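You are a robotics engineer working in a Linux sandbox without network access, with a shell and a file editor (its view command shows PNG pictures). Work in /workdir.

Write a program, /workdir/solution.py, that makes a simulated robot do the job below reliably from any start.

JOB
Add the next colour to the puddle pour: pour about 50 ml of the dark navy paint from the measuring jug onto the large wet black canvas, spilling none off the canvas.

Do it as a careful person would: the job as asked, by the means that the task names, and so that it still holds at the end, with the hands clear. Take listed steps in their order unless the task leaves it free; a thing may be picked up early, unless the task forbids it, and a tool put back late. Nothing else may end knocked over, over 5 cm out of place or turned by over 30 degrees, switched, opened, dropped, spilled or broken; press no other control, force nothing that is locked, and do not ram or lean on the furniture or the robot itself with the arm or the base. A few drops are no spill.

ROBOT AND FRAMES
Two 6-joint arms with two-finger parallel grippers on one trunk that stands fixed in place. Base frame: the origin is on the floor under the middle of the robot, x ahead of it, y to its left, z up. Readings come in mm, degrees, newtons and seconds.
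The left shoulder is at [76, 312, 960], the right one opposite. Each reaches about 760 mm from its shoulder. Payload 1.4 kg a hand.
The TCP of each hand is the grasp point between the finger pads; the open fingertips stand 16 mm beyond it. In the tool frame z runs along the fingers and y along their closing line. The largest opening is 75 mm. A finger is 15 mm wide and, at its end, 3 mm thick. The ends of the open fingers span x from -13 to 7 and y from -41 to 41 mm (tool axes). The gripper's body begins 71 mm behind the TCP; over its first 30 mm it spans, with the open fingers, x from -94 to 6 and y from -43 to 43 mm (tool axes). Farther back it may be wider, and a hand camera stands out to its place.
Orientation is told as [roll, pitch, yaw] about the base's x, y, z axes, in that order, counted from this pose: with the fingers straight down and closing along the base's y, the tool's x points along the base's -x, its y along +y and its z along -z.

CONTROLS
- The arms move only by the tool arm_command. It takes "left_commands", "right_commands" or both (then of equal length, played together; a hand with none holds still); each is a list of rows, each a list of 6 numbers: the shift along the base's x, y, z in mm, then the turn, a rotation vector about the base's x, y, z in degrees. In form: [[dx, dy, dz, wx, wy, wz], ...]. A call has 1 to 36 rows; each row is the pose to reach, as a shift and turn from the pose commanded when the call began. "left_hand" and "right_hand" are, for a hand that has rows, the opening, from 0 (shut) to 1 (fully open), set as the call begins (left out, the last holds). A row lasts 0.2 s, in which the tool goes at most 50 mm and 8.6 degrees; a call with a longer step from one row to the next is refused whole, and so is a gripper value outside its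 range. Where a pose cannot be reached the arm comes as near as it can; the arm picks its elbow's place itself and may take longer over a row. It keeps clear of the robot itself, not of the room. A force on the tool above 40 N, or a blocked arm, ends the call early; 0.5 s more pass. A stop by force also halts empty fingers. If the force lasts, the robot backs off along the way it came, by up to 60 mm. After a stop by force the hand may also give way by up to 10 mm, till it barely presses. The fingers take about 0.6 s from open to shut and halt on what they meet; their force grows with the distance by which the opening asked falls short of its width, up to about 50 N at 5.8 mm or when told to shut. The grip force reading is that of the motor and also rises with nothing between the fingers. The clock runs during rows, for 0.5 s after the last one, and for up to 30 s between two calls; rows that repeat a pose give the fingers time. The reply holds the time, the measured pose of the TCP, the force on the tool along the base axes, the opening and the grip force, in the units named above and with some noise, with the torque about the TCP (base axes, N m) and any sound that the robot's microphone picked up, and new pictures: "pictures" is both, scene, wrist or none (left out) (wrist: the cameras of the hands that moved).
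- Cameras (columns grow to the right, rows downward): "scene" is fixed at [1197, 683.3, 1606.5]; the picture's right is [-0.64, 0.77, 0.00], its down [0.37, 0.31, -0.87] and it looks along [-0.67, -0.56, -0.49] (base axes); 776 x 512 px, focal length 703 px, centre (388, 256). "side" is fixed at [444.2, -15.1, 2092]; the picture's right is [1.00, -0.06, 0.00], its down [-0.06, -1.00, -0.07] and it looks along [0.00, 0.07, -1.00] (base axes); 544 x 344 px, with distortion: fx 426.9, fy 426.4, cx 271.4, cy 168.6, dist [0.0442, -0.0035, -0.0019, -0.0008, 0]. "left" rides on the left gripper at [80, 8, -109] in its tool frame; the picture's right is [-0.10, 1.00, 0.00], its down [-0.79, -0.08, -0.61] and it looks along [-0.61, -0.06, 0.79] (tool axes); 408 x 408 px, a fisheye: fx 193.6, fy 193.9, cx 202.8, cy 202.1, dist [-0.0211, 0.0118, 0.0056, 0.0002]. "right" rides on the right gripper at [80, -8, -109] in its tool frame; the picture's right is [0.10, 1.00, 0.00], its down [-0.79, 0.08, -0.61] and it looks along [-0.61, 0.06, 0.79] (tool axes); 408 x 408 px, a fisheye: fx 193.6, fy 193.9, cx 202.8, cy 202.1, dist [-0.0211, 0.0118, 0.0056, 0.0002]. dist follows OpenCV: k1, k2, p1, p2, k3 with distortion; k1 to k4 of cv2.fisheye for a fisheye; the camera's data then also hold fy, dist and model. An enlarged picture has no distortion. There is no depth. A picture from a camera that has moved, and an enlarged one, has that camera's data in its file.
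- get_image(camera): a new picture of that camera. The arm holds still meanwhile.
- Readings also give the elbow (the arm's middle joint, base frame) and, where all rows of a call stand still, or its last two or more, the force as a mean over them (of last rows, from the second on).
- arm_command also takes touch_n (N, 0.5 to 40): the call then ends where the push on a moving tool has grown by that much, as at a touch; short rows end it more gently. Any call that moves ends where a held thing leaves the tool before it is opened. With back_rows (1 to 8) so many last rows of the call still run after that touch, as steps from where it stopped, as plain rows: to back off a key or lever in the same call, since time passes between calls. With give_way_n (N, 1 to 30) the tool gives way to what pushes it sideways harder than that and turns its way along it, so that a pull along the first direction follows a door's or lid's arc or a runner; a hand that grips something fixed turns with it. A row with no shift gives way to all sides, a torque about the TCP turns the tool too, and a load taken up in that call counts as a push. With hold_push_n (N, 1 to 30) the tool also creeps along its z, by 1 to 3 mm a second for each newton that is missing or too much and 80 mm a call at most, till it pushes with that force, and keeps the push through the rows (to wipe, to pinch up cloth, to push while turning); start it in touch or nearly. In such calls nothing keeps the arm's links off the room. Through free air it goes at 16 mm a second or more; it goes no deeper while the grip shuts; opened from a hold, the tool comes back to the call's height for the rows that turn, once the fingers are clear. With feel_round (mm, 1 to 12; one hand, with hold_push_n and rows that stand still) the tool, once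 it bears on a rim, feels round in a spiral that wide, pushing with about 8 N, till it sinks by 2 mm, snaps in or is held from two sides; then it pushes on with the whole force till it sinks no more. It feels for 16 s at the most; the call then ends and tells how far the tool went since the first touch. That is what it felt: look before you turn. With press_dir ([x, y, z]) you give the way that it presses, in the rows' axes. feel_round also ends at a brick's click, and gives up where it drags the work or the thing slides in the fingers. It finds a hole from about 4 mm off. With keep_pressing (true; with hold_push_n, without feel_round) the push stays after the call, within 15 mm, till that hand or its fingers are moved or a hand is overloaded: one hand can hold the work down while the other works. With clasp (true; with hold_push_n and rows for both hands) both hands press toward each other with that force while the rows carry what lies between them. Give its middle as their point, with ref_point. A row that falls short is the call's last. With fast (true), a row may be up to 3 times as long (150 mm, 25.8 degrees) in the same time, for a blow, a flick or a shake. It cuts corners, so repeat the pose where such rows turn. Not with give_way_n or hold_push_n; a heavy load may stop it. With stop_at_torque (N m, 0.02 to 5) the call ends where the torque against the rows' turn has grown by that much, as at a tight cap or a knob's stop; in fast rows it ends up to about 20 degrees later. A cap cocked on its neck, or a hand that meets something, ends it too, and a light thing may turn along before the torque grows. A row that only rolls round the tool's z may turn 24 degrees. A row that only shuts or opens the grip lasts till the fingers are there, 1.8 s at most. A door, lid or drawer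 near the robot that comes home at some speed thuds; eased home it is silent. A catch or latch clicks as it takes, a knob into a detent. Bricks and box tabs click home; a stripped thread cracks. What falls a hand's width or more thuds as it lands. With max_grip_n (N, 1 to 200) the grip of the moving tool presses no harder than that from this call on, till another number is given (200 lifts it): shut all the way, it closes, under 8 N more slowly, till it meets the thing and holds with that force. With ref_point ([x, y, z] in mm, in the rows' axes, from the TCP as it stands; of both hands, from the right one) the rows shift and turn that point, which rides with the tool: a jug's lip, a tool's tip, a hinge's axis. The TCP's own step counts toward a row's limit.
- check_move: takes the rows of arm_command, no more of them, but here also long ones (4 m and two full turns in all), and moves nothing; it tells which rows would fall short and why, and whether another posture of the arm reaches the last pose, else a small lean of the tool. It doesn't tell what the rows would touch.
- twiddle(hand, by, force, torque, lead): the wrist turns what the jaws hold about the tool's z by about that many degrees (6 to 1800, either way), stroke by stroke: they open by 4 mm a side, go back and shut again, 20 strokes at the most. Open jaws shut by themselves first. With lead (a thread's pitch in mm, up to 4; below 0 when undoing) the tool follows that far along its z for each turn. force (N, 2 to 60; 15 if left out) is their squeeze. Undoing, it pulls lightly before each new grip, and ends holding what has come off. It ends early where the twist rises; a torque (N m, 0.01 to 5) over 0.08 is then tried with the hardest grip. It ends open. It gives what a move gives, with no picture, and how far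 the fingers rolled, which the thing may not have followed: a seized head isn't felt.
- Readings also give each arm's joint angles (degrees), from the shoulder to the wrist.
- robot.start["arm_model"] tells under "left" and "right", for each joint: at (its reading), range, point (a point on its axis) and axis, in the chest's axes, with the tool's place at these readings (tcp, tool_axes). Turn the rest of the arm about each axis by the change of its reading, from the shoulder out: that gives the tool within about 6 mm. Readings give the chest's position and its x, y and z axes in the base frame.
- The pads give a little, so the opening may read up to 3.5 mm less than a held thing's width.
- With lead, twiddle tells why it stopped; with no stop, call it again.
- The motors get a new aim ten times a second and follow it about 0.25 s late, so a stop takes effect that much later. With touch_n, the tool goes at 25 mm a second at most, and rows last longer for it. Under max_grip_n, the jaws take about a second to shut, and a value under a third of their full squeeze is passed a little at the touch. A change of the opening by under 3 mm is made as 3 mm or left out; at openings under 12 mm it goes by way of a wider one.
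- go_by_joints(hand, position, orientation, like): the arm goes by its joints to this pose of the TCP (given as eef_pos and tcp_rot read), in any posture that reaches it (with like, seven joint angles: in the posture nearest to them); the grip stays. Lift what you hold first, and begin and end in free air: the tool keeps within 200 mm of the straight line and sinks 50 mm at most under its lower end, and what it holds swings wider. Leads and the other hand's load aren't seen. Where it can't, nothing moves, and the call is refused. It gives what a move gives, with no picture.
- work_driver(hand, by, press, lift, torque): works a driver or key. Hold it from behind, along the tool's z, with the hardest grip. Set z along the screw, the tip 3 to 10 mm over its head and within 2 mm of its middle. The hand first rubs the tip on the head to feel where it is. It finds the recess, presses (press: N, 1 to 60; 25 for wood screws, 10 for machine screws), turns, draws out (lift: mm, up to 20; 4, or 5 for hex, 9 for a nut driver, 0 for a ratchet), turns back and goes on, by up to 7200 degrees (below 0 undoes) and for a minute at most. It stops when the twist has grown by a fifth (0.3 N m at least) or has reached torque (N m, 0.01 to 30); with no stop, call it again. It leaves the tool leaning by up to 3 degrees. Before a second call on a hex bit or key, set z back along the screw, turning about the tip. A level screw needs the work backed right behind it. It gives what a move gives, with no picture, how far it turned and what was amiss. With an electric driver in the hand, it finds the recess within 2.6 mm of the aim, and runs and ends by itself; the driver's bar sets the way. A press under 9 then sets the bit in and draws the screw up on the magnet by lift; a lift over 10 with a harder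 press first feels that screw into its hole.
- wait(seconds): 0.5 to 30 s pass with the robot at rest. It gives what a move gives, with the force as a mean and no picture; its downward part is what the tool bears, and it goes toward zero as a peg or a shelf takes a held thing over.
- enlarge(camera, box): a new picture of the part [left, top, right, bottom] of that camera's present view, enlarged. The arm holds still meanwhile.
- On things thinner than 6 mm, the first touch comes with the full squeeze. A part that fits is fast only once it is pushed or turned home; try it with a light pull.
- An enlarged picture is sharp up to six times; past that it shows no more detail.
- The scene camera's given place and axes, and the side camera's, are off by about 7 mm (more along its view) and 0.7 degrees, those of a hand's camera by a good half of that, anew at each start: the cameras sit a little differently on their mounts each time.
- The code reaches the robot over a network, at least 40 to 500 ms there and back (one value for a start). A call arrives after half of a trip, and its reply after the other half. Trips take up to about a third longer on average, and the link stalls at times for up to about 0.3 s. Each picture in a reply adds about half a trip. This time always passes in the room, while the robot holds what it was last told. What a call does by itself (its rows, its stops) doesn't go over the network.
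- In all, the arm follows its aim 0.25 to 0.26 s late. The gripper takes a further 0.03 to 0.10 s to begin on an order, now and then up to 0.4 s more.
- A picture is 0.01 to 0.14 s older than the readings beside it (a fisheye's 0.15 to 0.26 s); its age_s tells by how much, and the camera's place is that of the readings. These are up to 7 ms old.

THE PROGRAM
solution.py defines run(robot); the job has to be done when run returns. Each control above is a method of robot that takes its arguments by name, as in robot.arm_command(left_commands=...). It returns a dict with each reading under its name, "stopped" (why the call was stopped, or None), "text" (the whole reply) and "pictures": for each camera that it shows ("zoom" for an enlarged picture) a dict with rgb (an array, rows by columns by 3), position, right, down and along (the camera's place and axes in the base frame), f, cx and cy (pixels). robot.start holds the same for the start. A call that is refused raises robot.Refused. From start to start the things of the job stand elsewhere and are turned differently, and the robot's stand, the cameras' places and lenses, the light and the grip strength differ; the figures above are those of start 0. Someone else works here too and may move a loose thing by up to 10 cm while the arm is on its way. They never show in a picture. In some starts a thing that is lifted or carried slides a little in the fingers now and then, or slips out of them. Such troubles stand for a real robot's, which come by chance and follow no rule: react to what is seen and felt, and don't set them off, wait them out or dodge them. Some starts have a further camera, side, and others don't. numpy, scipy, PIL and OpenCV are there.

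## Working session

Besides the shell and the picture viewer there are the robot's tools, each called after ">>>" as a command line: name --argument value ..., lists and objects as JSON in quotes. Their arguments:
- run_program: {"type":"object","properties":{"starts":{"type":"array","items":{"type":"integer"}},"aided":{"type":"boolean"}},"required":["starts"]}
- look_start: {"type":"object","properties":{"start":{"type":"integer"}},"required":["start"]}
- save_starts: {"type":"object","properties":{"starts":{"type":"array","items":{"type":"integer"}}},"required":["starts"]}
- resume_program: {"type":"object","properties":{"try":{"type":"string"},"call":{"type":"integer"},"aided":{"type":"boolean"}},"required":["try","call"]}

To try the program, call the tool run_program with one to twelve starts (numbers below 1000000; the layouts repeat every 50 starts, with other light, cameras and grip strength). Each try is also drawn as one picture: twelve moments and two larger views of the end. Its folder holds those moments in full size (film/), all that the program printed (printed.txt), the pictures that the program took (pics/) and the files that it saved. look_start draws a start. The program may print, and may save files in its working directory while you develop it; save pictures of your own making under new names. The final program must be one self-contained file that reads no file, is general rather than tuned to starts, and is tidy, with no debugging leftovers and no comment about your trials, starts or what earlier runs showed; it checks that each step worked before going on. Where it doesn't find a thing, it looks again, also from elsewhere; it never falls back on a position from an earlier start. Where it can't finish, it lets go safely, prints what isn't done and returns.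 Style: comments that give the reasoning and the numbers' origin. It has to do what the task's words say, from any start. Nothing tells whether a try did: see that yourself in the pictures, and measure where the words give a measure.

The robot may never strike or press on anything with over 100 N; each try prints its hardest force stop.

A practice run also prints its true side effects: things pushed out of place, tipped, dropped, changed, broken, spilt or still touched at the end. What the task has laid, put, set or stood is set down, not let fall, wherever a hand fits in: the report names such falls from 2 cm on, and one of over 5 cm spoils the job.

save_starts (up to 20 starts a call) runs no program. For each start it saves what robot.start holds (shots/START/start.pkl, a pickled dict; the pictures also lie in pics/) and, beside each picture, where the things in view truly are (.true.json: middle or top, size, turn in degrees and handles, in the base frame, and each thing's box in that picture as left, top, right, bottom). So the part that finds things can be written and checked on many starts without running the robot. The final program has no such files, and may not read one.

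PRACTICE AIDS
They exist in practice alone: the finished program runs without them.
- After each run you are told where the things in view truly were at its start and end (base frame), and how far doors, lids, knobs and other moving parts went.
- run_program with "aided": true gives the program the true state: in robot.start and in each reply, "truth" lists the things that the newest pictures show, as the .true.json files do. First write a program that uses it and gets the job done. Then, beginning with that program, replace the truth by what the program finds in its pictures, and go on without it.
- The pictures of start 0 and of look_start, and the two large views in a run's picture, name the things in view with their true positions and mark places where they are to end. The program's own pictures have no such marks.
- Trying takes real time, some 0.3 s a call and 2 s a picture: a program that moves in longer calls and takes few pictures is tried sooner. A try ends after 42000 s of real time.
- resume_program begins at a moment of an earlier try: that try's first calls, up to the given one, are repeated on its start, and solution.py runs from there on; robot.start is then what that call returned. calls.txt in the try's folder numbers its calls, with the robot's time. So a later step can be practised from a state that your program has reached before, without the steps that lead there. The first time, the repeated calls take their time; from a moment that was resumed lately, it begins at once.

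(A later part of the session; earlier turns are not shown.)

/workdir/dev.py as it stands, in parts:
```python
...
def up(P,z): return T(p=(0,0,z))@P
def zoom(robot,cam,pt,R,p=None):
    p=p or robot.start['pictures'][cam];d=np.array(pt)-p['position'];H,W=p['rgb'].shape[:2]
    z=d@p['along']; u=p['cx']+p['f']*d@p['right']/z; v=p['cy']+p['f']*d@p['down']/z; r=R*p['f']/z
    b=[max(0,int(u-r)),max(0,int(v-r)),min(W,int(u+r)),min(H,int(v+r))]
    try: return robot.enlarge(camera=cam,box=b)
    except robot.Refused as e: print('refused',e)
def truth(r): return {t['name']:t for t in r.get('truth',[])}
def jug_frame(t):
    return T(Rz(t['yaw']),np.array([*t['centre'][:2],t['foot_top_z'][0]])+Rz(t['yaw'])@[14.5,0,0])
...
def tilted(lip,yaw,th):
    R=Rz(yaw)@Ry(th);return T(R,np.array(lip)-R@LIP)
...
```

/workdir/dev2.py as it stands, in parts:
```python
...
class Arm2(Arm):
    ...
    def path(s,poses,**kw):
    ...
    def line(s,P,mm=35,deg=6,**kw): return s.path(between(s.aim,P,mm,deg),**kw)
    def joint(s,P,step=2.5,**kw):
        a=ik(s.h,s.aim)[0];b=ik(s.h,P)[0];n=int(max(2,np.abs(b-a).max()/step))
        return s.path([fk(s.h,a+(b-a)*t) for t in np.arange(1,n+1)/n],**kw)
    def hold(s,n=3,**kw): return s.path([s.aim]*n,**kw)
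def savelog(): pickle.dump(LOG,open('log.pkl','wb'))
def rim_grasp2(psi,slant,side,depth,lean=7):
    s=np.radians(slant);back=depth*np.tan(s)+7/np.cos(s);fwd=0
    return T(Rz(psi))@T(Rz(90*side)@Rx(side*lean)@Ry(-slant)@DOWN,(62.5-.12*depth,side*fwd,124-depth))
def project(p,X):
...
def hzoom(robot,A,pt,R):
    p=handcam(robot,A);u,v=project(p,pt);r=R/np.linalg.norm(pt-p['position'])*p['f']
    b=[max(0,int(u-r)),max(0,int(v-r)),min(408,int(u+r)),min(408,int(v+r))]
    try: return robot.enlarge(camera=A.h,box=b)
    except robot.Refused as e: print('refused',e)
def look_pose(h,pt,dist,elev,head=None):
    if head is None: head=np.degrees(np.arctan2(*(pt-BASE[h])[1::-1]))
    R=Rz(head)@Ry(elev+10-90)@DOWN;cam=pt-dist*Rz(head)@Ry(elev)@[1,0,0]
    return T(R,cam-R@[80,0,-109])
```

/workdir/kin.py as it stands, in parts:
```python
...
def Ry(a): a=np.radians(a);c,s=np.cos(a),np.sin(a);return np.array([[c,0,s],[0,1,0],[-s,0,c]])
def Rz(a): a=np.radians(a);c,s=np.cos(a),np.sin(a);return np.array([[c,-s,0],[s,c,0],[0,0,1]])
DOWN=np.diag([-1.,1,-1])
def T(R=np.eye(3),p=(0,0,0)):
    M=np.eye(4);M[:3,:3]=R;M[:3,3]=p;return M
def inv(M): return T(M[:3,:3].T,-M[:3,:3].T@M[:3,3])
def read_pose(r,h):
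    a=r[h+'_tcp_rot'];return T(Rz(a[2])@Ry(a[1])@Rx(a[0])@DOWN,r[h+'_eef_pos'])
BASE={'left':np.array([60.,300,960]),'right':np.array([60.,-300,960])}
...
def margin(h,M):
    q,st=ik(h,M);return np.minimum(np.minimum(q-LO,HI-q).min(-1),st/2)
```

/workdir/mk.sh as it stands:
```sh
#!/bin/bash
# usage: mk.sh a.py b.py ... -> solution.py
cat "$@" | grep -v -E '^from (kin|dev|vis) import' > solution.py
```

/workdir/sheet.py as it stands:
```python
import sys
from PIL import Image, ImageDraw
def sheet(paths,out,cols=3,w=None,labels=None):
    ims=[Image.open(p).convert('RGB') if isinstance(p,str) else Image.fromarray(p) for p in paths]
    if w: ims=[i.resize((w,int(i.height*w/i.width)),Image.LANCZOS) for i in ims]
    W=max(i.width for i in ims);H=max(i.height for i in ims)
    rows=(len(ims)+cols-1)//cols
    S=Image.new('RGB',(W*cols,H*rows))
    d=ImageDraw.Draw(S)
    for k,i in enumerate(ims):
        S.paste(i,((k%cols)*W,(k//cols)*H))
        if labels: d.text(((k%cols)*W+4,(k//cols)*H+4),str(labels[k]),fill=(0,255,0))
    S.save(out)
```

>>> run_program --starts '[2]' --aided true

```text
start 2: the program ran to its end; ended at 254 s after 126 calls; force stops 0; side effects: spilled 119 ml or g; spilled 119 ml, and the words allow no drop; something was spilt; picture: runs/012_start2/film.png
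truly, at the start (base frame, mm): measuring jug middle [513.0, -289.0, 962.0], turned 115.0 degrees; large wet canvas middle [656.0, 116.0, 925.0], turned 173.0 degrees; kitchen scale middle [525.0, -500.0, 909.0], turned 92.0 degrees; pouring medium jug middle [485.0, -725.0, 1007.0], turned 90.0 degrees; kitchen scale tare button middle [609.0, -442.0, 919.0], slid to -0.0 (shut 0.0, open 2.0); white paint cup middle [542.0, 546.0, 948.0], turned 90.0 degrees; pouring medium pump middle [508.0, -725.0, 1145.0], slid to -0.0 (shut 0.0, open 22.0); water spray bottle middle [700.0, -435.0, 1012.0], turned 165.0 degrees; magenta paint cup middle [659.0, 566.0, 947.0], turned 90.0 degrees
truly, at the end (base frame, mm): measuring jug middle [511.0, -511.0, 980.0], turned 77.0 degrees; large wet canvas middle [654.0, 114.0, 926.0], turned 173.0 degrees; kitchen scale middle [525.0, -500.0, 909.0], turned 92.0 degrees; pouring medium jug middle [485.0, -725.0, 1007.0], turned 90.0 degrees; pouring medium pump middle [508.0, -725.0, 1145.0], slid to -0.0 (shut 0.0, open 22.0); kitchen scale tare button middle [609.0, -442.0, 919.0], slid to -0.0 (shut 0.0, open 2.0); water spray bottle middle [700.0, -435.0, 1012.0], turned 165.0 degrees; water spray bottle trigger middle [730.0, -443.0, 1080.0], turned to -0.0 degrees (shut 0.0, open 20.0); small wet canvas middle [805.0, -625.0, 979.0], turned 98.0 degrees; spinner plate middle [805.0, -625.0, 964.0], turned to -0.0 degrees (shut 0.0, open 360.0); paint spinner middle [805.0, -625.0, 925.0], turned 90.0 degrees; white paint cup middle [542.0, 546.0, 948.0], turned 90.0 degrees
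truly, parts that move: kitchen scale tare button slides from 0 (shut) to 2 (open) mm: -0 at the start, -0 to -0 on the way, -0 at the end; pouring medium pump slides from 0 (shut) to 22 (open) mm: -0 at the start, -0 to -0 on the way, -0 at the end; water spray bottle trigger turns from 0 (shut) to 20 (open) degrees: -0 at the start, -0 to -0 on the way, -0 at the end; spinner plate turns from 0 (shut) to 360 (open) degrees: -0 at the start, -0 to -0 on the way, -0 at the end
13.0, -8.0, 1147.0])
t 187.2 p [ 540.   -34.6 1149.2] e [-0.48 -2.63 25.21] qe [-0.28 -0.69 -1.12 -2.28  0.24 -0.06] w 5.9 ([577.0, 4.0, 1082.0], 163.0, 60, [975.0, 1190.0], [605.0, -7.0, 1152.0])
t 189.1 p [ 537.6  -34.8 1151. ] e [-1.23 -3.12 27.74] qe [-0.3  -0.89 -1.12 -2.44  0.32 -0.18] w 5.9 ([576.0, 4.0, 1085.0], 162.0, 61, [978.0, 1192.0], [603.0, -7.0, 1155.0])
t 190.9 p [ 535.3  -34.  1152.2] e [-1.86 -2.62 29.71] qe [-0.2  -1.12 -1.33 -2.    0.23 -0.2 ] w 5.9 ([574.0, 4.0, 1087.0], 162.0, 62, [980.0, 1194.0], [600.0, -6.0, 1158.0])
t 192.8 p [ 532.5  -35.7 1156.2] e [-2.96 -4.62 34.52] qe [-0.34 -1.32 -1.15 -3.12  0.31 -0.25] w 5.9 ([574.0, 3.0, 1092.0], 160.0, 64, [985.0, 1199.0], [597.0, -8.0, 1164.0])
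t 194.7 p [ 532.5  -35.6 1156.1] e [-2.96 -4.52 34.42] qe [-0.33 -1.3  -1.15 -3.14  0.3  -0.25] w 5.9 ([573.0, 3.0, 1092.0], 160.0, 64, [985.0, 1199.0], [597.0, -8.0, 1164.0])
t 196.6 p [ 532.4  -35.5 1156. ] e [-3.06 -4.42 34.32] qe [-0.31 -1.29 -1.12 -3.16  0.28 -0.26] w 5.9 ([573.0, 3.0, 1092.0], 160.0, 64, [985.0, 1199.0], [597.0, -8.0, 1164.0])
t 201.5 p [ 583.7  -35.  1119.4] e [-0.09  4.6  26.4 ] qe [ 0.36 -1.84  0.15 -2.84  0.08  0.54] w 5.9 ([559.0, 13.0, 1063.0], 167.0, 6, [992.0, 1133.0], [632.0, -5.0, 1074.0])
t 207.7 p [ 501.2 -331.8 1113.5] e [10.01  2.57 20.5 ] qe [ 0.33 -0.11 -1.14 -3.11  0.07  0.18] w 5.9 ([529.0, -282.0, 1059.0], 112.0, 7, [988.0, 1130.0], [556.0, -352.0, 1070.0])
t 211.6 p [ 462.2 -541.9 1086.7] e [ 5.04  0.94 18.7 ] qe [ 0.32 -1.24 -0.09 -2.44  0.1   0.32] w 5.9 ([513.0, -509.0, 1032.0], 82.0, 6, [962.0, 1101.0], [502.0, -584.0, 1042.0])
t 213.8 p [ 465.5 -543.2 1052.1] e [ 8.34 -0.36 26.1 ] qe [ 0.38 -1.27 -1.12 -2.19  0.06  0.34] w 5.9 ([516.0, -512.0, 997.0], 82.0, 7, [927.0, 1068.0], [505.0, -586.0, 1007.0])
t 215.1 p [ 461.4 -542.8 1039.5] e [ 4.24  0.04 13.5 ] qe [ 0.24 -0.77 -0.42 -1.26 -0.02  0.15] w 5.9 ([511.0, -510.0, 984.0], 82.0, 5, [916.0, 1052.0], [500.0, -585.0, 994.0])
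t 216.4 p [ 461.3 -542.8 1038.1] e [ 4.14  0.04 12.1 ] qe [ 0.2  -0.65 -0.4  -1.17  0.12  0.01] w 5.9 ([511.0, -510.0, 984.0], 82.0, 5, [916.0, 1053.0], [500.0, -585.0, 994.0])
t 218.2 p [ 461.4 -543.2 1038.9] e [ 4.24 -0.36 12.9 ] qe [ 0.16 -0.71 -0.35 -1.38  0.13 -0.01] w 33.8 ([511.0, -511.0, 980.0], 77.0, 0, [918.0, 1042.0], [494.0, -584.0, 990.0])
t 219.7 p [ 458.1 -542.1 1070.4] e [ 0.94  0.74 -5.6 ] qe [ 0.06  0.33  0.61 -0.5   0.22 -0.03] w 33.8 ([511.0, -511.0, 980.0], 77.0, 0, [918.0, 1042.0], [493.0, -584.0, 990.0])
```

```bash
cd /workdir && grep '^t' runs/012_start2/printed.txt | sed -E 's/ e \[.*w / w /' | awk 'NR>=17 && NR<=30 || NR>=41 && NR<=50' | cut -c1-110;  python3 -c "
from sheet import *
import glob
f=sorted(glob.glob('runs/012_*/pics/*zoom*.png'));print(len(f))
f=[f[i] for i in (0,4,5,6,7,8,12,13,15,16,17,18,20,23,24,26,28,31,34,35,37,38,40,41)]
sheet(f,'v/a.png',6,320,[x[-12:] for x in f])
"
```

```text
t 41.3 p [ 459.7 -542.1 1070.3] w 5.9 ([508.0, -510.0, 1012.0], 84.0, 4, [945.0, 1079.0], [499.0, -585.0, 1023
t 45.1 p [ 492.2 -335.4 1087.4] w 5.9 ([518.0, -289.0, 1031.0], 113.0, 3, [964.0, 1098.0], [546.0, -359.0, 104
t 50.2 p [ 607.7  -79.  1099.3] w 5.9 ([631.0, -32.0, 1042.0], 119.0, 5, [972.0, 1112.0], [666.0, -99.0, 1055.
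t 59.0 p [ 593.7  -56.  1138.7] w 5.7 ([643.0, -46.0, 1071.0], 119.0, 50, [965.0, 1177.0], [662.0, -83.0, 1135
t 61.2 p [ 590.9  -53.4 1136.7] w 5.7 ([642.0, -46.0, 1070.0], 119.0, 53, [964.0, 1175.0], [660.0, -80.0, 1136
t 63.1 p [ 590.1  -51.5 1137. ] w 5.7 ([641.0, -44.0, 1070.0], 119.0, 54, [965.0, 1176.0], [659.0, -77.0, 1137
t 65.0 p [ 589.5  -49.3 1136.7] w 5.7 ([642.0, -43.0, 1070.0], 119.0, 55, [965.0, 1176.0], [658.0, -75.0, 1138
t 66.8 p [ 588.7  -47.8 1137. ] w 5.7 ([642.0, -42.0, 1071.0], 119.0, 56, [965.0, 1176.0], [658.0, -73.0, 1139
t 68.7 p [ 588.7  -47.7 1136.7] w 5.7 ([642.0, -42.0, 1070.0], 119.0, 56, [965.0, 1176.0], [658.0, -73.0, 1138
t 70.6 p [ 588.7  -47.6 1136.6] w 5.7 ([642.0, -42.0, 1070.0], 119.0, 56, [965.0, 1176.0], [658.0, -73.0, 1138
t 72.5 p [ 588.8  -47.5 1136.3] w 5.7 ([641.0, -42.0, 1070.0], 119.0, 56, [965.0, 1175.0], [658.0, -73.0, 1138
t 74.4 p [ 588.8  -47.4 1136.1] w 5.7 ([641.0, -42.0, 1070.0], 119.0, 56, [964.0, 1175.0], [657.0, -73.0, 1138
t 79.3 p [ 605.7  -77.9 1104.1] w 5.7 ([628.0, -28.0, 1049.0], 119.0, 6, [978.0, 1120.0], [663.0, -94.0, 1061.
t 84.4 p [ 494.8 -333.5 1095.2] w 5.7 ([521.0, -284.0, 1039.0], 113.0, 5, [971.0, 1108.0], [550.0, -354.0, 105
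t 113.9 p [ 608.4  -79.7 1103.7] w 5.9 ([633.0, -33.0, 1049.0], 118.0, 6, [977.0, 1120.0], [667.0, -100.0, 106
t 123.0 p [ 589.2  -51.  1142.1] w 5.7 ([642.0, -44.0, 1077.0], 117.0, 54, [970.0, 1184.0], [657.0, -77.0, 114
t 125.3 p [ 587.2  -48.  1139.9] w 5.7 ([641.0, -43.0, 1075.0], 117.0, 57, [969.0, 1181.0], [655.0, -73.0, 114
t 127.1 p [ 585.8  -47.4 1141.8] w 5.7 ([640.0, -43.0, 1078.0], 116.0, 58, [971.0, 1185.0], [653.0, -73.0, 114
t 129.0 p [ 584.9  -45.6 1142.1] w 5.7 ([640.0, -41.0, 1079.0], 116.0, 59, [972.0, 1185.0], [653.0, -70.0, 114
t 130.9 p [ 584.9  -45.5 1141.9] w 5.7 ([640.0, -41.0, 1078.0], 116.0, 59, [972.0, 1185.0], [653.0, -70.0, 114
t 132.7 p [ 584.9  -45.4 1141.7] w 5.7 ([640.0, -41.0, 1078.0], 116.0, 59, [972.0, 1185.0], [653.0, -70.0, 114
t 134.6 p [ 584.9  -45.4 1141.6] w 5.7 ([640.0, -41.0, 1078.0], 116.0, 59, [971.0, 1185.0], [653.0, -70.0, 114
t 139.4 p [ 609.   -76.4 1113.4] w 5.7 ([634.0, -26.0, 1060.0], 118.0, 8, [987.0, 1133.0], [667.0, -93.0, 1072
t 144.5 p [ 497.1 -332.3 1103.4] w 5.7 ([525.0, -283.0, 1049.0], 112.0, 7, [978.0, 1120.0], [553.0, -353.0, 10
42
```

View /workdir/v/a.png

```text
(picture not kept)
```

```bash
cd /workdir
python3 - <<'E'
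import pickle
from dev2 import *
L=pickle.load(open('runs/012_start2/log.pkl','rb'))
last=None
for e in L:
    r=e['r'];c=truth(r).get('large wet canvas');P=read_pose(r,'right')
    k=(c['centre'],c['tilt'],c['foot_top_z'])
    snd=[ (a,b) for a,b in r.items() if 'sound' in a or 'heard' in a or 'micro' in a]
    if k!=last or snd: print(r['clock'],k,'cam',(P@[80,-8,-109,1])[:3],'j4z',snd,r['right_contact_force'])
    last=k
print(list(r))
E
```

```text
3.8 ([656.0, 116.0, 925.0], 0, [900.0, 950.0]) cam [ 213.71 -567.84  994.39] j4z [] [0.0, -0.3, -0.2]
127.1 ([654.0, 114.0, 926.0], 6, [865.0, 987.0]) cam [ 482.38  -76.01 1059.15] j4z [] [-1.5, -1.8, -1.1]
129.0 ([654.0, 114.0, 926.0], 6, [864.0, 987.0]) cam [ 482.6   -75.71 1058.59] j4z [] [0.1, 1.3, -1.2]
['stopped', 'text', 'clock', 'left_eef_pos', 'left_tcp_rot', 'left_contact_force', 'left_ft_torque', 'left_gripper_width', 'left_grip_force', 'left_joint angles', 'left_elbow', 'right_eef_pos', 'right_tcp_rot', 'right_contact_force', 'right_ft_torque', 'right_gripper_width', 'right_grip_force', 'right_joint angles', 'right_elbow', "right joints allow a turn about the tool's z of", 'chest position', 'chest axes', 'truth']
```

View /workdir/runs/012_start2/film.png

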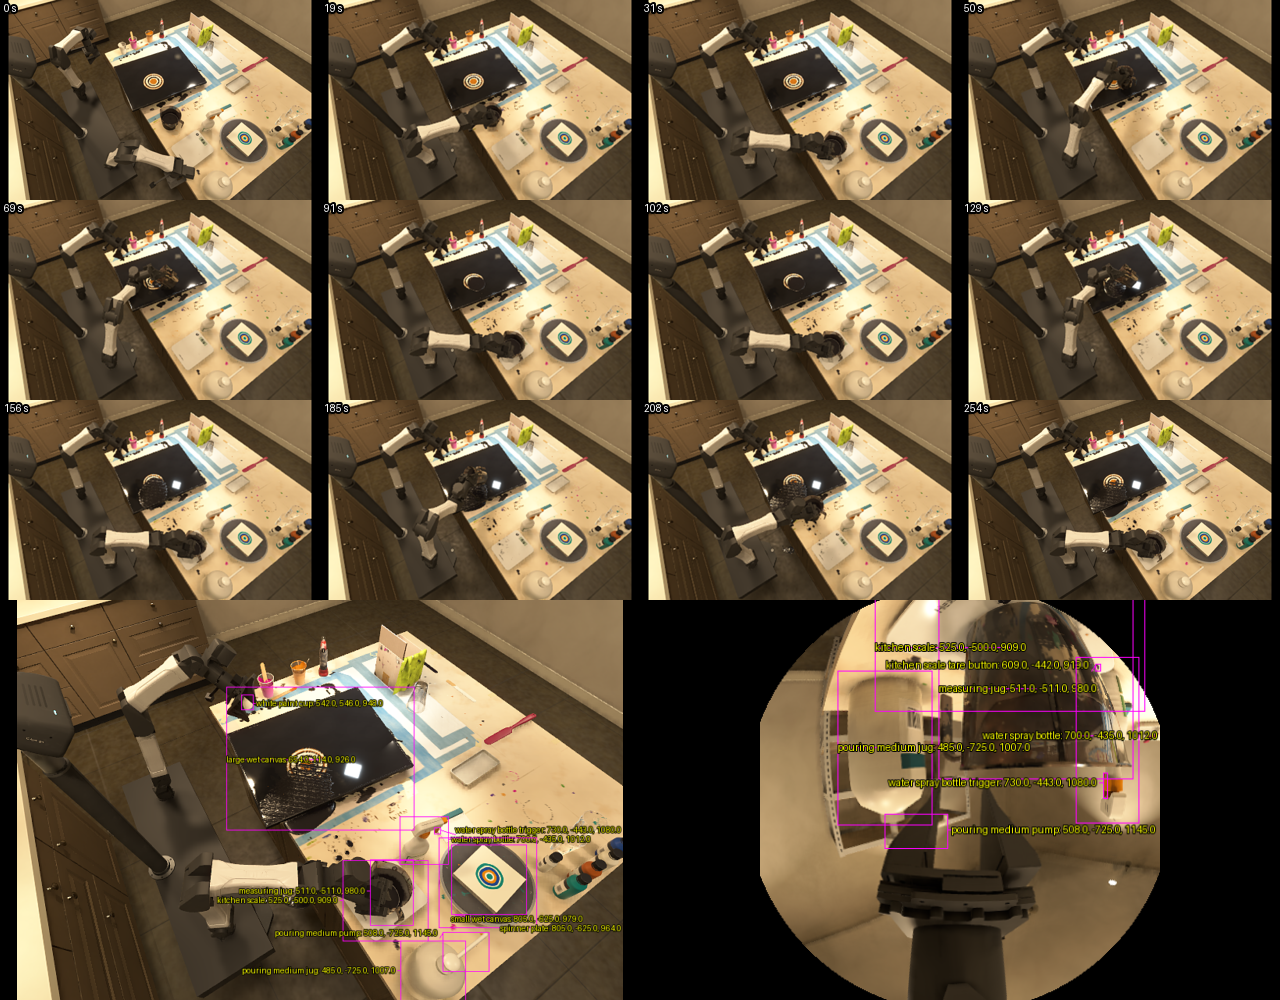

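```bash
cd /workdir && cat > data.py <<'E'
import json,pickle,glob,numpy as np
from dev2 import *
def things(s):
    th={}
    for f in glob.glob(f'shots/{s}/pics/*.true.json'):
        for t in json.load(open(f))['things']: th[t['name']]=t
    return th
def start(s): return pickle.load(open(f'shots/{s}/start.pkl','rb'))
def table_frame(th):
    if 'kitchen scale' in th: t=th['kitchen scale'];return T(Rz(t['yaw']-92),[*t['centre'][:2],0])
    t=th['white paint cup'];return T(Rz(t['yaw']-90),[*t['centre'][:2],0])@T(p=[-17,-1046,0])
E
python3 - <<'E'
from data import *
import cv2
for s in range(50):
    th=things(s);F=table_frame(th);c=th['large wet canvas'];C=T(Rz(c['yaw']),[*c['centre'][:2],0])
    cor=np.array([(inv(F)@C@[a*305,b*233,0,1])[:2] for a in(-1,1) for b in(-1,1)]);cor=cor[np.argsort(cor[:,0])[:2]];cor=cor[np.argsort(cor[:,1])]
    pud=(C@[60,52,0,1])[:2];J=jug_frame(th['measuring jug']);j=J[:2,3]
    d=lambda p:'%4.0f %4.0f'%(np.linalg.norm(p-BASE['left'][:2]),np.linalg.norm(p-BASE['right'][:2]))
    print('%2d'%s,'tilt',c['tilt'],'nearR %4.0f nearL %4.0f'%tuple(cor[:,0]),'| L,R dist jug',d(j),'ctr',d(C[:2,3]),'pud',d(pud),'| jugT',(inv(F)@J)[:2,3].round())
E
```

```text
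 0 tilt 3 nearR -193 nearL -168 | L,R dist jug  640  487 ctr  549  734 pud  604  813 | jugT [ 46. 307.]
 1 tilt 0 nearR  -86 nearL  -70 | L,R dist jug  709  465 ctr  711  818 pud  666  739 | jugT [ -4. 261.]
 2 tilt 0 nearR -200 nearL -143 | L,R dist jug  729  448 ctr  624  727 pud  577  647 | jugT [-18. 224.]
 3 tilt 0 nearR  -53 nearL  -61 | L,R dist jug  686  570 ctr  715  902 pud  772  982 | jugT [ 76. 329.]
 4 tilt 0 nearR -181 nearL  -84 | L,R dist jug  770  584 ctr  587  778 pud  652  855 | jugT [162. 240.]
 5 tilt 0 nearR -141 nearL -101 | L,R dist jug  673  527 ctr  648  872 pud  713  951 | jugT [ 39. 304.]
 6 tilt 0 nearR -184 nearL -120 | L,R dist jug  745  502 ctr  673  830 pud  734  909 | jugT [-16. 247.]Traceback (most recent call last):
  File "<stdin>", line 4, in <module>
  File "/workdir/data.py", line 11, in table_frame
    t=th['white paint cup'];return T(Rz(t['yaw']-90),[*t['centre'][:2],0])@T(p=[-17,-1046,0])
      ~~^^^^^^^^^^^^^^^^^^^
KeyError: 'white paint cup'
```

```bash
cd /workdir && python3 - <<'E'
from data import *
import cv2
from sheet import sheet
for s in range(7,50):
    th=things(s)
    try: F=table_frame(th)
    except KeyError: F=T(p=[np.nan]*3)
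    c=th['large wet canvas'];C=T(Rz(c['yaw']),[*c['centre'][:2],0])
    cor=np.array([(inv(F)@C@[a*305,b*233,0,1])[:2] for a in(-1,1) for b in(-1,1)]);cor=cor[np.argsort(cor[:,0])[:2]];cor=cor[np.argsort(cor[:,1])]
    pud=(C@[60,52,0,1])[:2];J=jug_frame(th['measuring jug']);j=J[:2,3]
    d=lambda p:'%4.0f %4.0f'%(np.linalg.norm(p-BASE['left'][:2]),np.linalg.norm(p-BASE['right'][:2]))
    print('%2d'%s,'t',c['tilt'],'%4.0f %4.0f'%tuple(cor[:,0]),'| jug',d(j),'ctr',d(C[:2,3]),'pud',d(pud),(inv(F)@J)[:2,3].round())
def ortho(p,z,F=np.eye(4),x=(-300,700),y=(-200,1200),res=2.5):
    X,Y=np.meshgrid(np.arange(x[1],x[0],-res),np.arange(y[1],y[0],-res),indexing='ij')
    P=np.stack([X,Y,np.full_like(X,z)],-1)@F[:3,:3].T+F[:3,3];uv=project(p,P).astype(np.float32)
    return cv2.remap(p['rgb'],uv[...,0],uv[...,1],cv2.INTER_LINEAR)
S=[0,4,6,27,3,12]
sheet([ortho(start(s)['pictures']['side'],900,table_frame(things(s))) for s in S],'v/a.png',3,None,S)
E
```

```text
 7 t 0  nan  nan | jug  568  854 ctr  551 1083 pud  622 1162 [nan nan]
 8 t 0  -75 -148 | jug  688  484 ctr  711  870 pud  757  947 [-42. 251.]
 9 t 0 -122 -155 | jug  720  517 ctr  693  830 pud  651  752 [ -6. 291.]
10 t 0  -58  -58 | jug  691  420 ctr  642  844 pud  588  847 [-48. 199.]
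11 t 0 -143  -31 | jug  742  489 ctr  682  838 pud  619  760 [ 23. 240.]
12 t 0 -128  -96 | jug  766  556 ctr  593  776 pud  653  775 [ 86. 219.]
13 t 0 -222 -141 | jug  659  450 ctr  642  806 pud  584  728 [-78. 257.]
14 t 0 -241 -113 | jug  662  485 ctr  631  865 pud  561  790 [-48. 231.]
15 t 0 -156 -156 | jug  793  631 ctr  545  766 pud  606  764 [157. 208.]
16 t 0 -134  -85 | jug  766  519 ctr  572  737 pud  521  659 [153. 236.]
17 t 0  -74 -114 | jug  756  598 ctr  628  824 pud  680  903 [170. 271.]
18 t 0  -93  -20 | jug  886  420 ctr  733  640 pud  769  717 [  1. 293.]
19 t 0 -103  -54 | jug  634  396 ctr  646  818 pud  707  897 [-31. 245.]
20 t 0 -223 -126 | jug  789  583 ctr  642  837 pud  709  915 [ 64. 214.]
21 t 0  nan  nan | jug  593  905 ctr  512 1065 pud  590 1144 [nan nan]
22 t 0  -64 -161 | jug  688  440 ctr  660  815 pud  700  891 [-30. 217.]
23 t 0 -120  -80 | jug  836  612 ctr  723  891 pud  666  812 [ 96. 230.]
24 t 0  -69 -205 | jug  768  609 ctr  720  925 pud  683  850 [ 33. 217.]
25 t 4 -204 -188 | jug  763  618 ctr  576  861 pud  642  940 [139. 233.]
26 t 0  -84 -109 | jug  772  530 ctr  679  846 pud  731  925 [ 64. 237.]
27 t 4 -168 -208 | jug  720  516 ctr  688  845 pud  645  767 [-57. 290.]
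28 t 0 -114  -74 | jug  667  475 ctr  726  915 pud  666  836 [-55. 218.]
29 t 0  -26  -99 | jug  753  500 ctr  715  849 pud  758  925 [ 33. 236.]
30 t 0  -97 -218 | jug  690  584 ctr  553  836 pud  509  757 [138. 238.]
31 t 0 -122    6 | jug  710  482 ctr  656  827 pud  724  905 [ 61. 224.]
32 t 0   33   44 | jug  861  286 ctr 1019  690 pud 1076  707 [-47. 251.]
33 t 3 -190 -190 | jug  769  570 ctr  630  872 pud  572  793 [ 50. 228.]
34 t 0 -155  -66 | jug  755  511 ctr  706  889 pud  642  810 [ -6. 192.]
35 t 0  -36  -76 | jug  763  564 ctr  668  844 pud  623  765 [143. 231.]
36 t 0 -160  -32 | jug  740  512 ctr  574  740 pud  513  664 [143. 261.]
37 t 0  -29  -29 | jug  687  402 ctr  691  917 pud  753  997 [-15. 191.]
38 t 0 -144 -144 | jug  781  523 ctr  621  756 pud  559  754 [  8. 220.]
39 t 0  -68 -117 | jug  639  427 ctr  686  830 pud  733  908 [-53. 212.]
40 t 0 -106  -17 | jug  694  519 ctr  658  836 pud  596  758 [ 89. 273.]
41 t 3 -198 -198 | jug  721  596 ctr  628  806 pud  579  727 [ 58. 264.]
42 t 0  -32   -7 | jug  663  505 ctr  701  905 pud  763  984 [ 68. 297.]
43 t 3 -160 -185 | jug  677  533 ctr  647  897 pud  708  976 [ -5. 254.]
44 t 0  -44 -108 | jug  743  484 ctr  699  848 pud  745  926 [ 17. 185.]
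45 t 0  -81  -81 | jug  777  548 ctr  720  895 pud  665  893 [-19. 198.]
46 t 0 -102 -142 | jug  769  532 ctr  551  764 pud  602  843 [166. 243.]
47 t 0 -134  -94 | jug  736  538 ctr  708  888 pud  649  809 [ 15. 239.]
48 t 0 -157 -197 | jug  799  582 ctr  655  795 pud  701  873 [ 65. 249.]
49 t 0 -154 -179 | jug  706  562 ctr  655  850 pud  710  929 [ 27. 348.]
```

View /workdir/v/a.png

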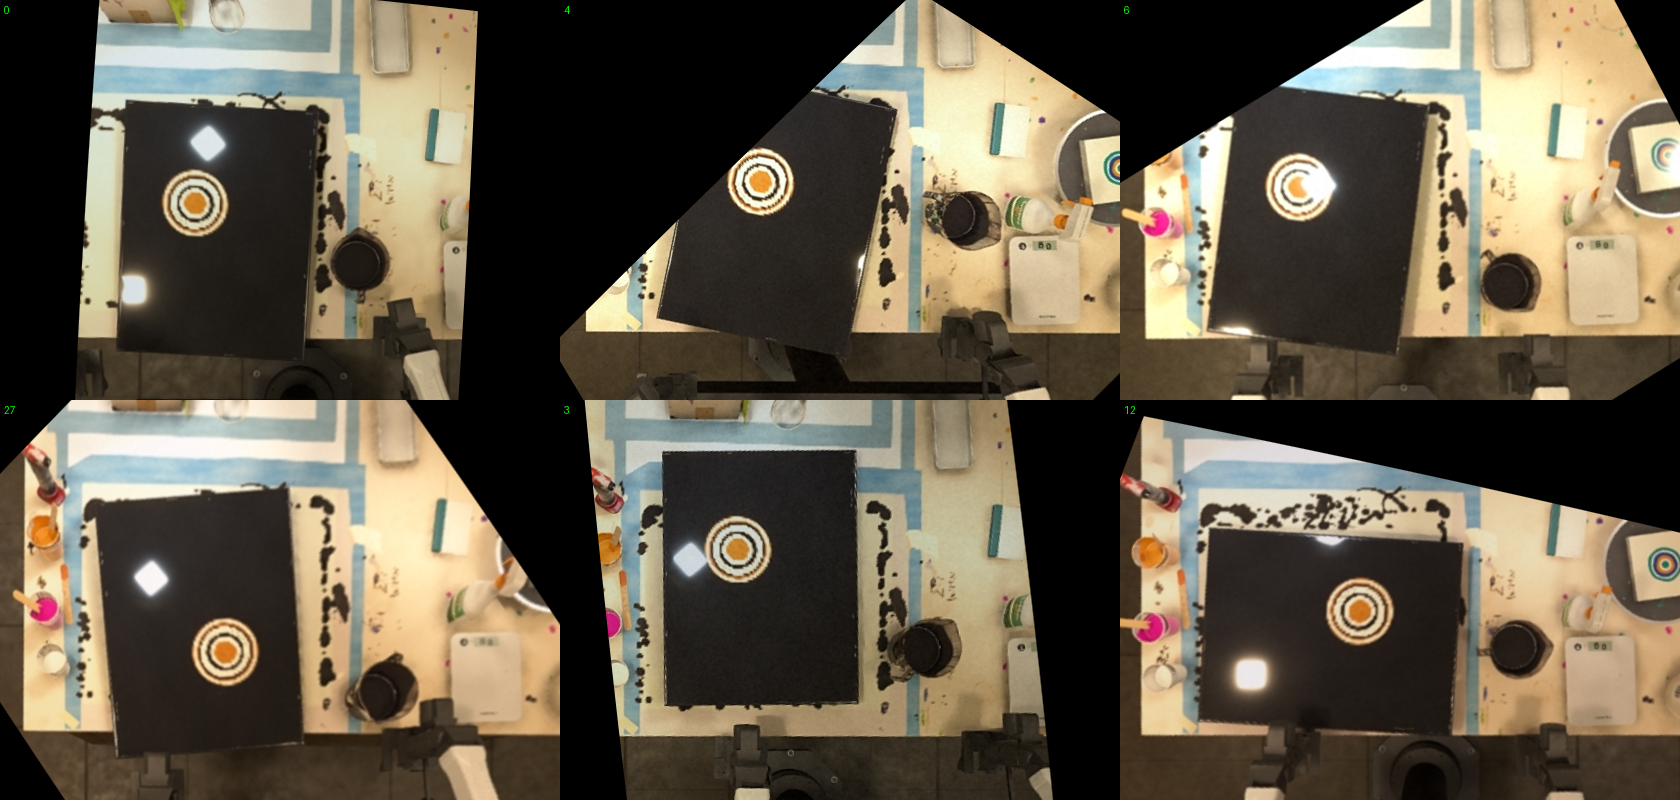

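```bash
cd /workdir
cat > e6.py <<'E'
def run(robot):
    tr=truth(robot.start);J=jug_frame(tr['measuring jug']);A=Arm2(robot,'right');B=Arm2(robot,'left')
    c=tr['large wet canvas'];pud=np.array([*c['centre'][:2],950])+Rz(c['yaw'])@[60,52,0]
    G=rim_grasp2(140,63,1,depth=16,lean=4);P=J@G
    B.joint(look_pose('left',pud,400,33,-48))
    A.line(up(A.aim,90))
    A.joint(T(Ry(-50)@DOWN,[400,-400,1150]))
    A.joint(up(P,100),hand=0.45)
    A.com=(inv(G)@[0,0,40,1])[:3]
    sc=np.array(tr['kitchen scale']['centre'])
    J2=T(Rz(tr['measuring jug']['yaw']-30),[sc[0]-25,sc[1],918])
    def pick(P):
        A.line(P,mm=15);A.hold(5,hand=0);A.load=4.6;A.line(up(P,85),mm=15)
    def weigh():
        A.line(up(J@G,85),mm=20,deg=3)
        A.line(up(J2@G,42),mm=20,deg=3)
        A.line(up(J2@G,0),mm=8)
        for l in (2.5,0): A.load=l;A.hold(1)
        A.hold(5,hand=.45)
        A.line(up(A.aim,50));robot.wait(seconds=1)
        zoom(robot,'side',sc,150)
    pick(P)
    pt=pud+[-5,-8,0]
    def pp(yaw,th): return tilted(pt+[0,0,max(60,124*np.cos(np.radians(th))-26*np.sin(np.radians(th))+30)],yaw,th)@G
    yaw=max(range(-180,180,5),key=lambda y:margin('right',[pp(y,t) for t in range(0,80,10)]).min())
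    A.line(pp(yaw,0),mm=20,deg=3)
    def snap(n,dt):
        for i in range(n):
            if dt: r=robot.wait(seconds=dt);print('snap',r['clock'],[x for x in r['text'].split('\n')[19:]])
            hzoom(robot,B,pt+[0,-20,65],125)
    A.path([pp(yaw,t) for t in np.linspace(0,54,36)])
    snap(6,1)
    A.path([pp(yaw,t) for t in np.linspace(54,35,6)[1:]])
    snap(1,0);snap(5,1)
    A.path([pp(yaw,t) for t in np.linspace(35,0,12)[1:]])
    snap(1,0);snap(3,1);snap(2,5)
    weigh();zoom(robot,'side',pud+[0,-100,0],250)
    savelog()
E
./mk.sh kin.py dev.py dev2.py e6.py
```

```text
(no output)
```

>>> run_program --starts '[2]' --aided true

```text
start 2: the program ran to its end; ended at 95 s after 55 calls; force stops 0; side effects: none; picture: runs/013_start2/film.png
truly, at the start (base frame, mm): measuring jug middle [513.0, -289.0, 962.0], turned 115.0 degrees; large wet canvas middle [656.0, 116.0, 925.0], turned 173.0 degrees; kitchen scale middle [525.0, -500.0, 909.0], turned 92.0 degrees; pouring medium jug middle [485.0, -725.0, 1007.0], turned 90.0 degrees; kitchen scale tare button middle [609.0, -442.0, 919.0], slid to -0.0 (shut 0.0, open 2.0); white paint cup middle [542.0, 546.0, 948.0], turned 90.0 degrees; pouring medium pump middle [508.0, -725.0, 1145.0], slid to -0.0 (shut 0.0, open 22.0); water spray bottle middle [700.0, -435.0, 1012.0], turned 165.0 degrees; magenta paint cup middle [659.0, 566.0, 947.0], turned 90.0 degrees
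truly, at the end (base frame, mm): measuring jug middle [505.0, -513.0, 980.0], turned 77.0 degrees; large wet canvas middle [656.0, 116.0, 925.0], turned 173.0 degrees; kitchen scale middle [525.0, -500.0, 909.0], turned 92.0 degrees; pouring medium jug middle [485.0, -725.0, 1007.0], turned 90.0 degrees; pouring medium pump middle [508.0, -725.0, 1145.0], slid to -0.0 (shut 0.0, open 22.0); kitchen scale tare button middle [609.0, -442.0, 919.0], slid to -0.0 (shut 0.0, open 2.0); water spray bottle middle [700.0, -435.0, 1012.0], turned 165.0 degrees; water spray bottle trigger middle [730.0, -443.0, 1080.0], turned to -0.0 degrees (shut 0.0, open 20.0); small wet canvas middle [805.0, -625.0, 979.0], turned 98.0 degrees; spinner plate middle [805.0, -625.0, 964.0], turned to -0.0 degrees (shut 0.0, open 360.0); paint spinner middle [805.0, -625.0, 925.0], turned 90.0 degrees; white paint cup middle [542.0, 546.0, 948.0], turned 90.0 degrees
truly, parts that move: kitchen scale tare button slides from 0 (shut) to 2 (open) mm: -0 at the start, -0 to -0 on the way, -0 at the end; pouring medium pump slides from 0 (shut) to 22 (open) mm: -0 at the start, -0 to -0 on the way, -0 at the end; water spray bottle trigger turns from 0 (shut) to 20 (open) degrees: -0 at the start, -0 to -0 on the way, -0 at the end; spinner plate turns from 0 (shut) to 360 (open) degrees: -0 at the start, -0 to -0 on the way, -0 at the end
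'chest position: [0.1, 0.1, 959.9]', 'chest axes: [[1.0, 0.0, -0.0001], [0.0, 1.0, 0.0], [0.0001, 0.0, 1.0]]']
snap 51.7 ['chest position: [0.1, 0.1, 959.9]', 'chest axes: [[1.0, 0.0, -0.0001], [0.0, 1.0, 0.0], [0.0001, 0.0, 1.0]]']
snap 53.5 ['chest position: [0.1, 0.1, 959.9]', 'chest axes: [[1.0, 0.0, -0.0001], [0.0, 1.0, 0.0], [0.0001, 0.0, 1.0]]']
snap 55.4 ['chest position: [0.1, 0.1, 959.9]', 'chest axes: [[1.0, 0.0, -0.0001], [0.0, 1.0, 0.0], [0.0001, 0.0, 1.0]]']
t 58.7 p [ 610.8  -60.9 1098.2] e [-1.79  0.88 10.2 ] qe [ 0.28 -1.55  1.51 -1.72 -0.38 -0.43] w 7.1 ([631.0, -12.0, 1045.0], 121.0, 6, [972.0, 1118.0], [668.0, -77.0, 1060.0])
snap 60.5 ['chest position: [0.1, 0.1, 959.9]', 'chest axes: [[1.0, 0.0, -0.0001], [0.0, 1.0, 0.0], [0.0001, 0.0, 1.0]]']
snap 62.4 ['chest position: [0.1, 0.1, 959.9]', 'chest axes: [[1.0, 0.0, -0.0001], [0.0, 1.0, 0.0], [0.0001, 0.0, 1.0]]']
snap 64.2 ['chest position: [0.1, 0.1, 959.9]', 'chest axes: [[1.0, 0.0, -0.0001], [0.0, 1.0, 0.0], [0.0001, 0.0, 1.0]]']
snap 70.1 ['chest position: [0.1, 0.1, 959.9]', 'chest axes: [[1.0, 0.0, -0.0001], [0.0, 1.0, 0.0], [0.0001, 0.0, 1.0]]']
snap 76.0 ['chest position: [0.1, 0.1, 959.9]', 'chest axes: [[1.0, 0.0, -0.0001], [0.0, 1.0, 0.0], [0.0001, 0.0, 1.0]]']
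t 81.5 p [ 494.  -333.3 1095. ] e [2.81 1.07 2.  ] qe [ 0.29  0.41 -0.52 -0.25 -0.43  0.24] w 6.9 ([519.0, -284.0, 1043.0], 114.0, 5, [973.0, 1112.0], [549.0, -353.0, 1054.0])
t 85.3 p [ 456.4 -540.4 1071.1] e [-0.76  2.44  3.1 ] qe [ 0.28 -0.62  0.19  0.06 -0.11 -0.15] w 6.9 ([504.0, -507.0, 1018.0], 85.0, 5, [948.0, 1087.0], [496.0, -582.0, 1029.0])
t 87.6 p [ 459.2 -542.4 1038.4] e [ 2.04  0.44 12.4 ] qe [ 0.2  -0.82 -0.8   0.03 -0.06 -0.17] w 6.9 ([508.0, -510.0, 986.0], 85.0, 6, [914.0, 1057.0], [500.0, -585.0, 998.0])
t 88.7 p [ 458.7 -542.4 1037.3] e [ 1.54  0.44 11.3 ] qe [ 0.21 -0.8  -0.66  0.02 -0.17 -0.2 ] w 6.9 ([508.0, -510.0, 986.0], 85.0, 6, [914.0, 1057.0], [499.0, -585.0, 998.0])
t 90.0 p [ 457.9 -543.6 1036. ] e [ 0.74 -0.76 10.  ] qe [-0.03 -0.74 -0.51 -0.1   0.05 -0.35] w 6.7 ([508.0, -511.0, 986.0], 84.0, 7, [914.0, 1057.0], [499.0, -586.0, 997.0])
t 91.8 p [ 458.4 -543.6 1035.5] e [ 1.24 -0.76  9.5 ] qe [ 0.01 -0.72 -0.24 -0.62 -0.   -0.29] w 33.8 ([505.0, -513.0, 980.0], 77.0, 0, [918.0, 1042.0], [488.0, -587.0, 990.0])
t 93.3 p [ 457.4 -542.9 1069.9] e [ 0.24 -0.06 -6.1 ] qe [ 0.03  0.36  0.64 -0.48 -0.   -0.26] w 33.8 ([505.0, -513.0, 980.0], 77.0, 0, [918.0, 1042.0], [488.0, -587.0, 990.0])
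```

```bash
cd /workdir && grep enlarge runs/013_start2/calls.txt | awk '{printf "%s ",$2}'; grep '^t' runs/013_start2/printed.txt | sed -E 's/ e \[.*w / w /' | awk 'NR>=9 && NR<=10' | cut -c1-110;  python3 -c "
from sheet import *
import glob
f=sorted(glob.glob('runs/013_*/pics/*zoom*.png'));print(len(f))
t=[l.split()[1] for l in open('runs/013_start2/calls.txt') if 'enlarge' in l]
I=[0,1,2,3,4,5,6,7,8,9,11,12,13,17,18,19]
sheet([f[i] for i in I],'v/a.png',6,300,[t[i] for i in I])
"
```

```text
34.8 36.6 38.5 40.4 42.3 44.1 46.2 48.1 49.9 51.8 53.7 55.5 58.8 60.7 62.5 64.4 70.2 76.1 95.1 95.3 t 32.9 p [ 594.4  -31.6 1129.4] w 7.3 ([643.0, -25.0, 1064.0], 125.0, 56, [962.0, 1166.0], [662.0, -53.0, 1132
t 46.1 p [ 607.2  -47.9 1114.8] w 7.3 ([643.0, -24.0, 1047.0], 123.0, 38, [946.0, 1148.0], [672.0, -70.0, 1101
20
```

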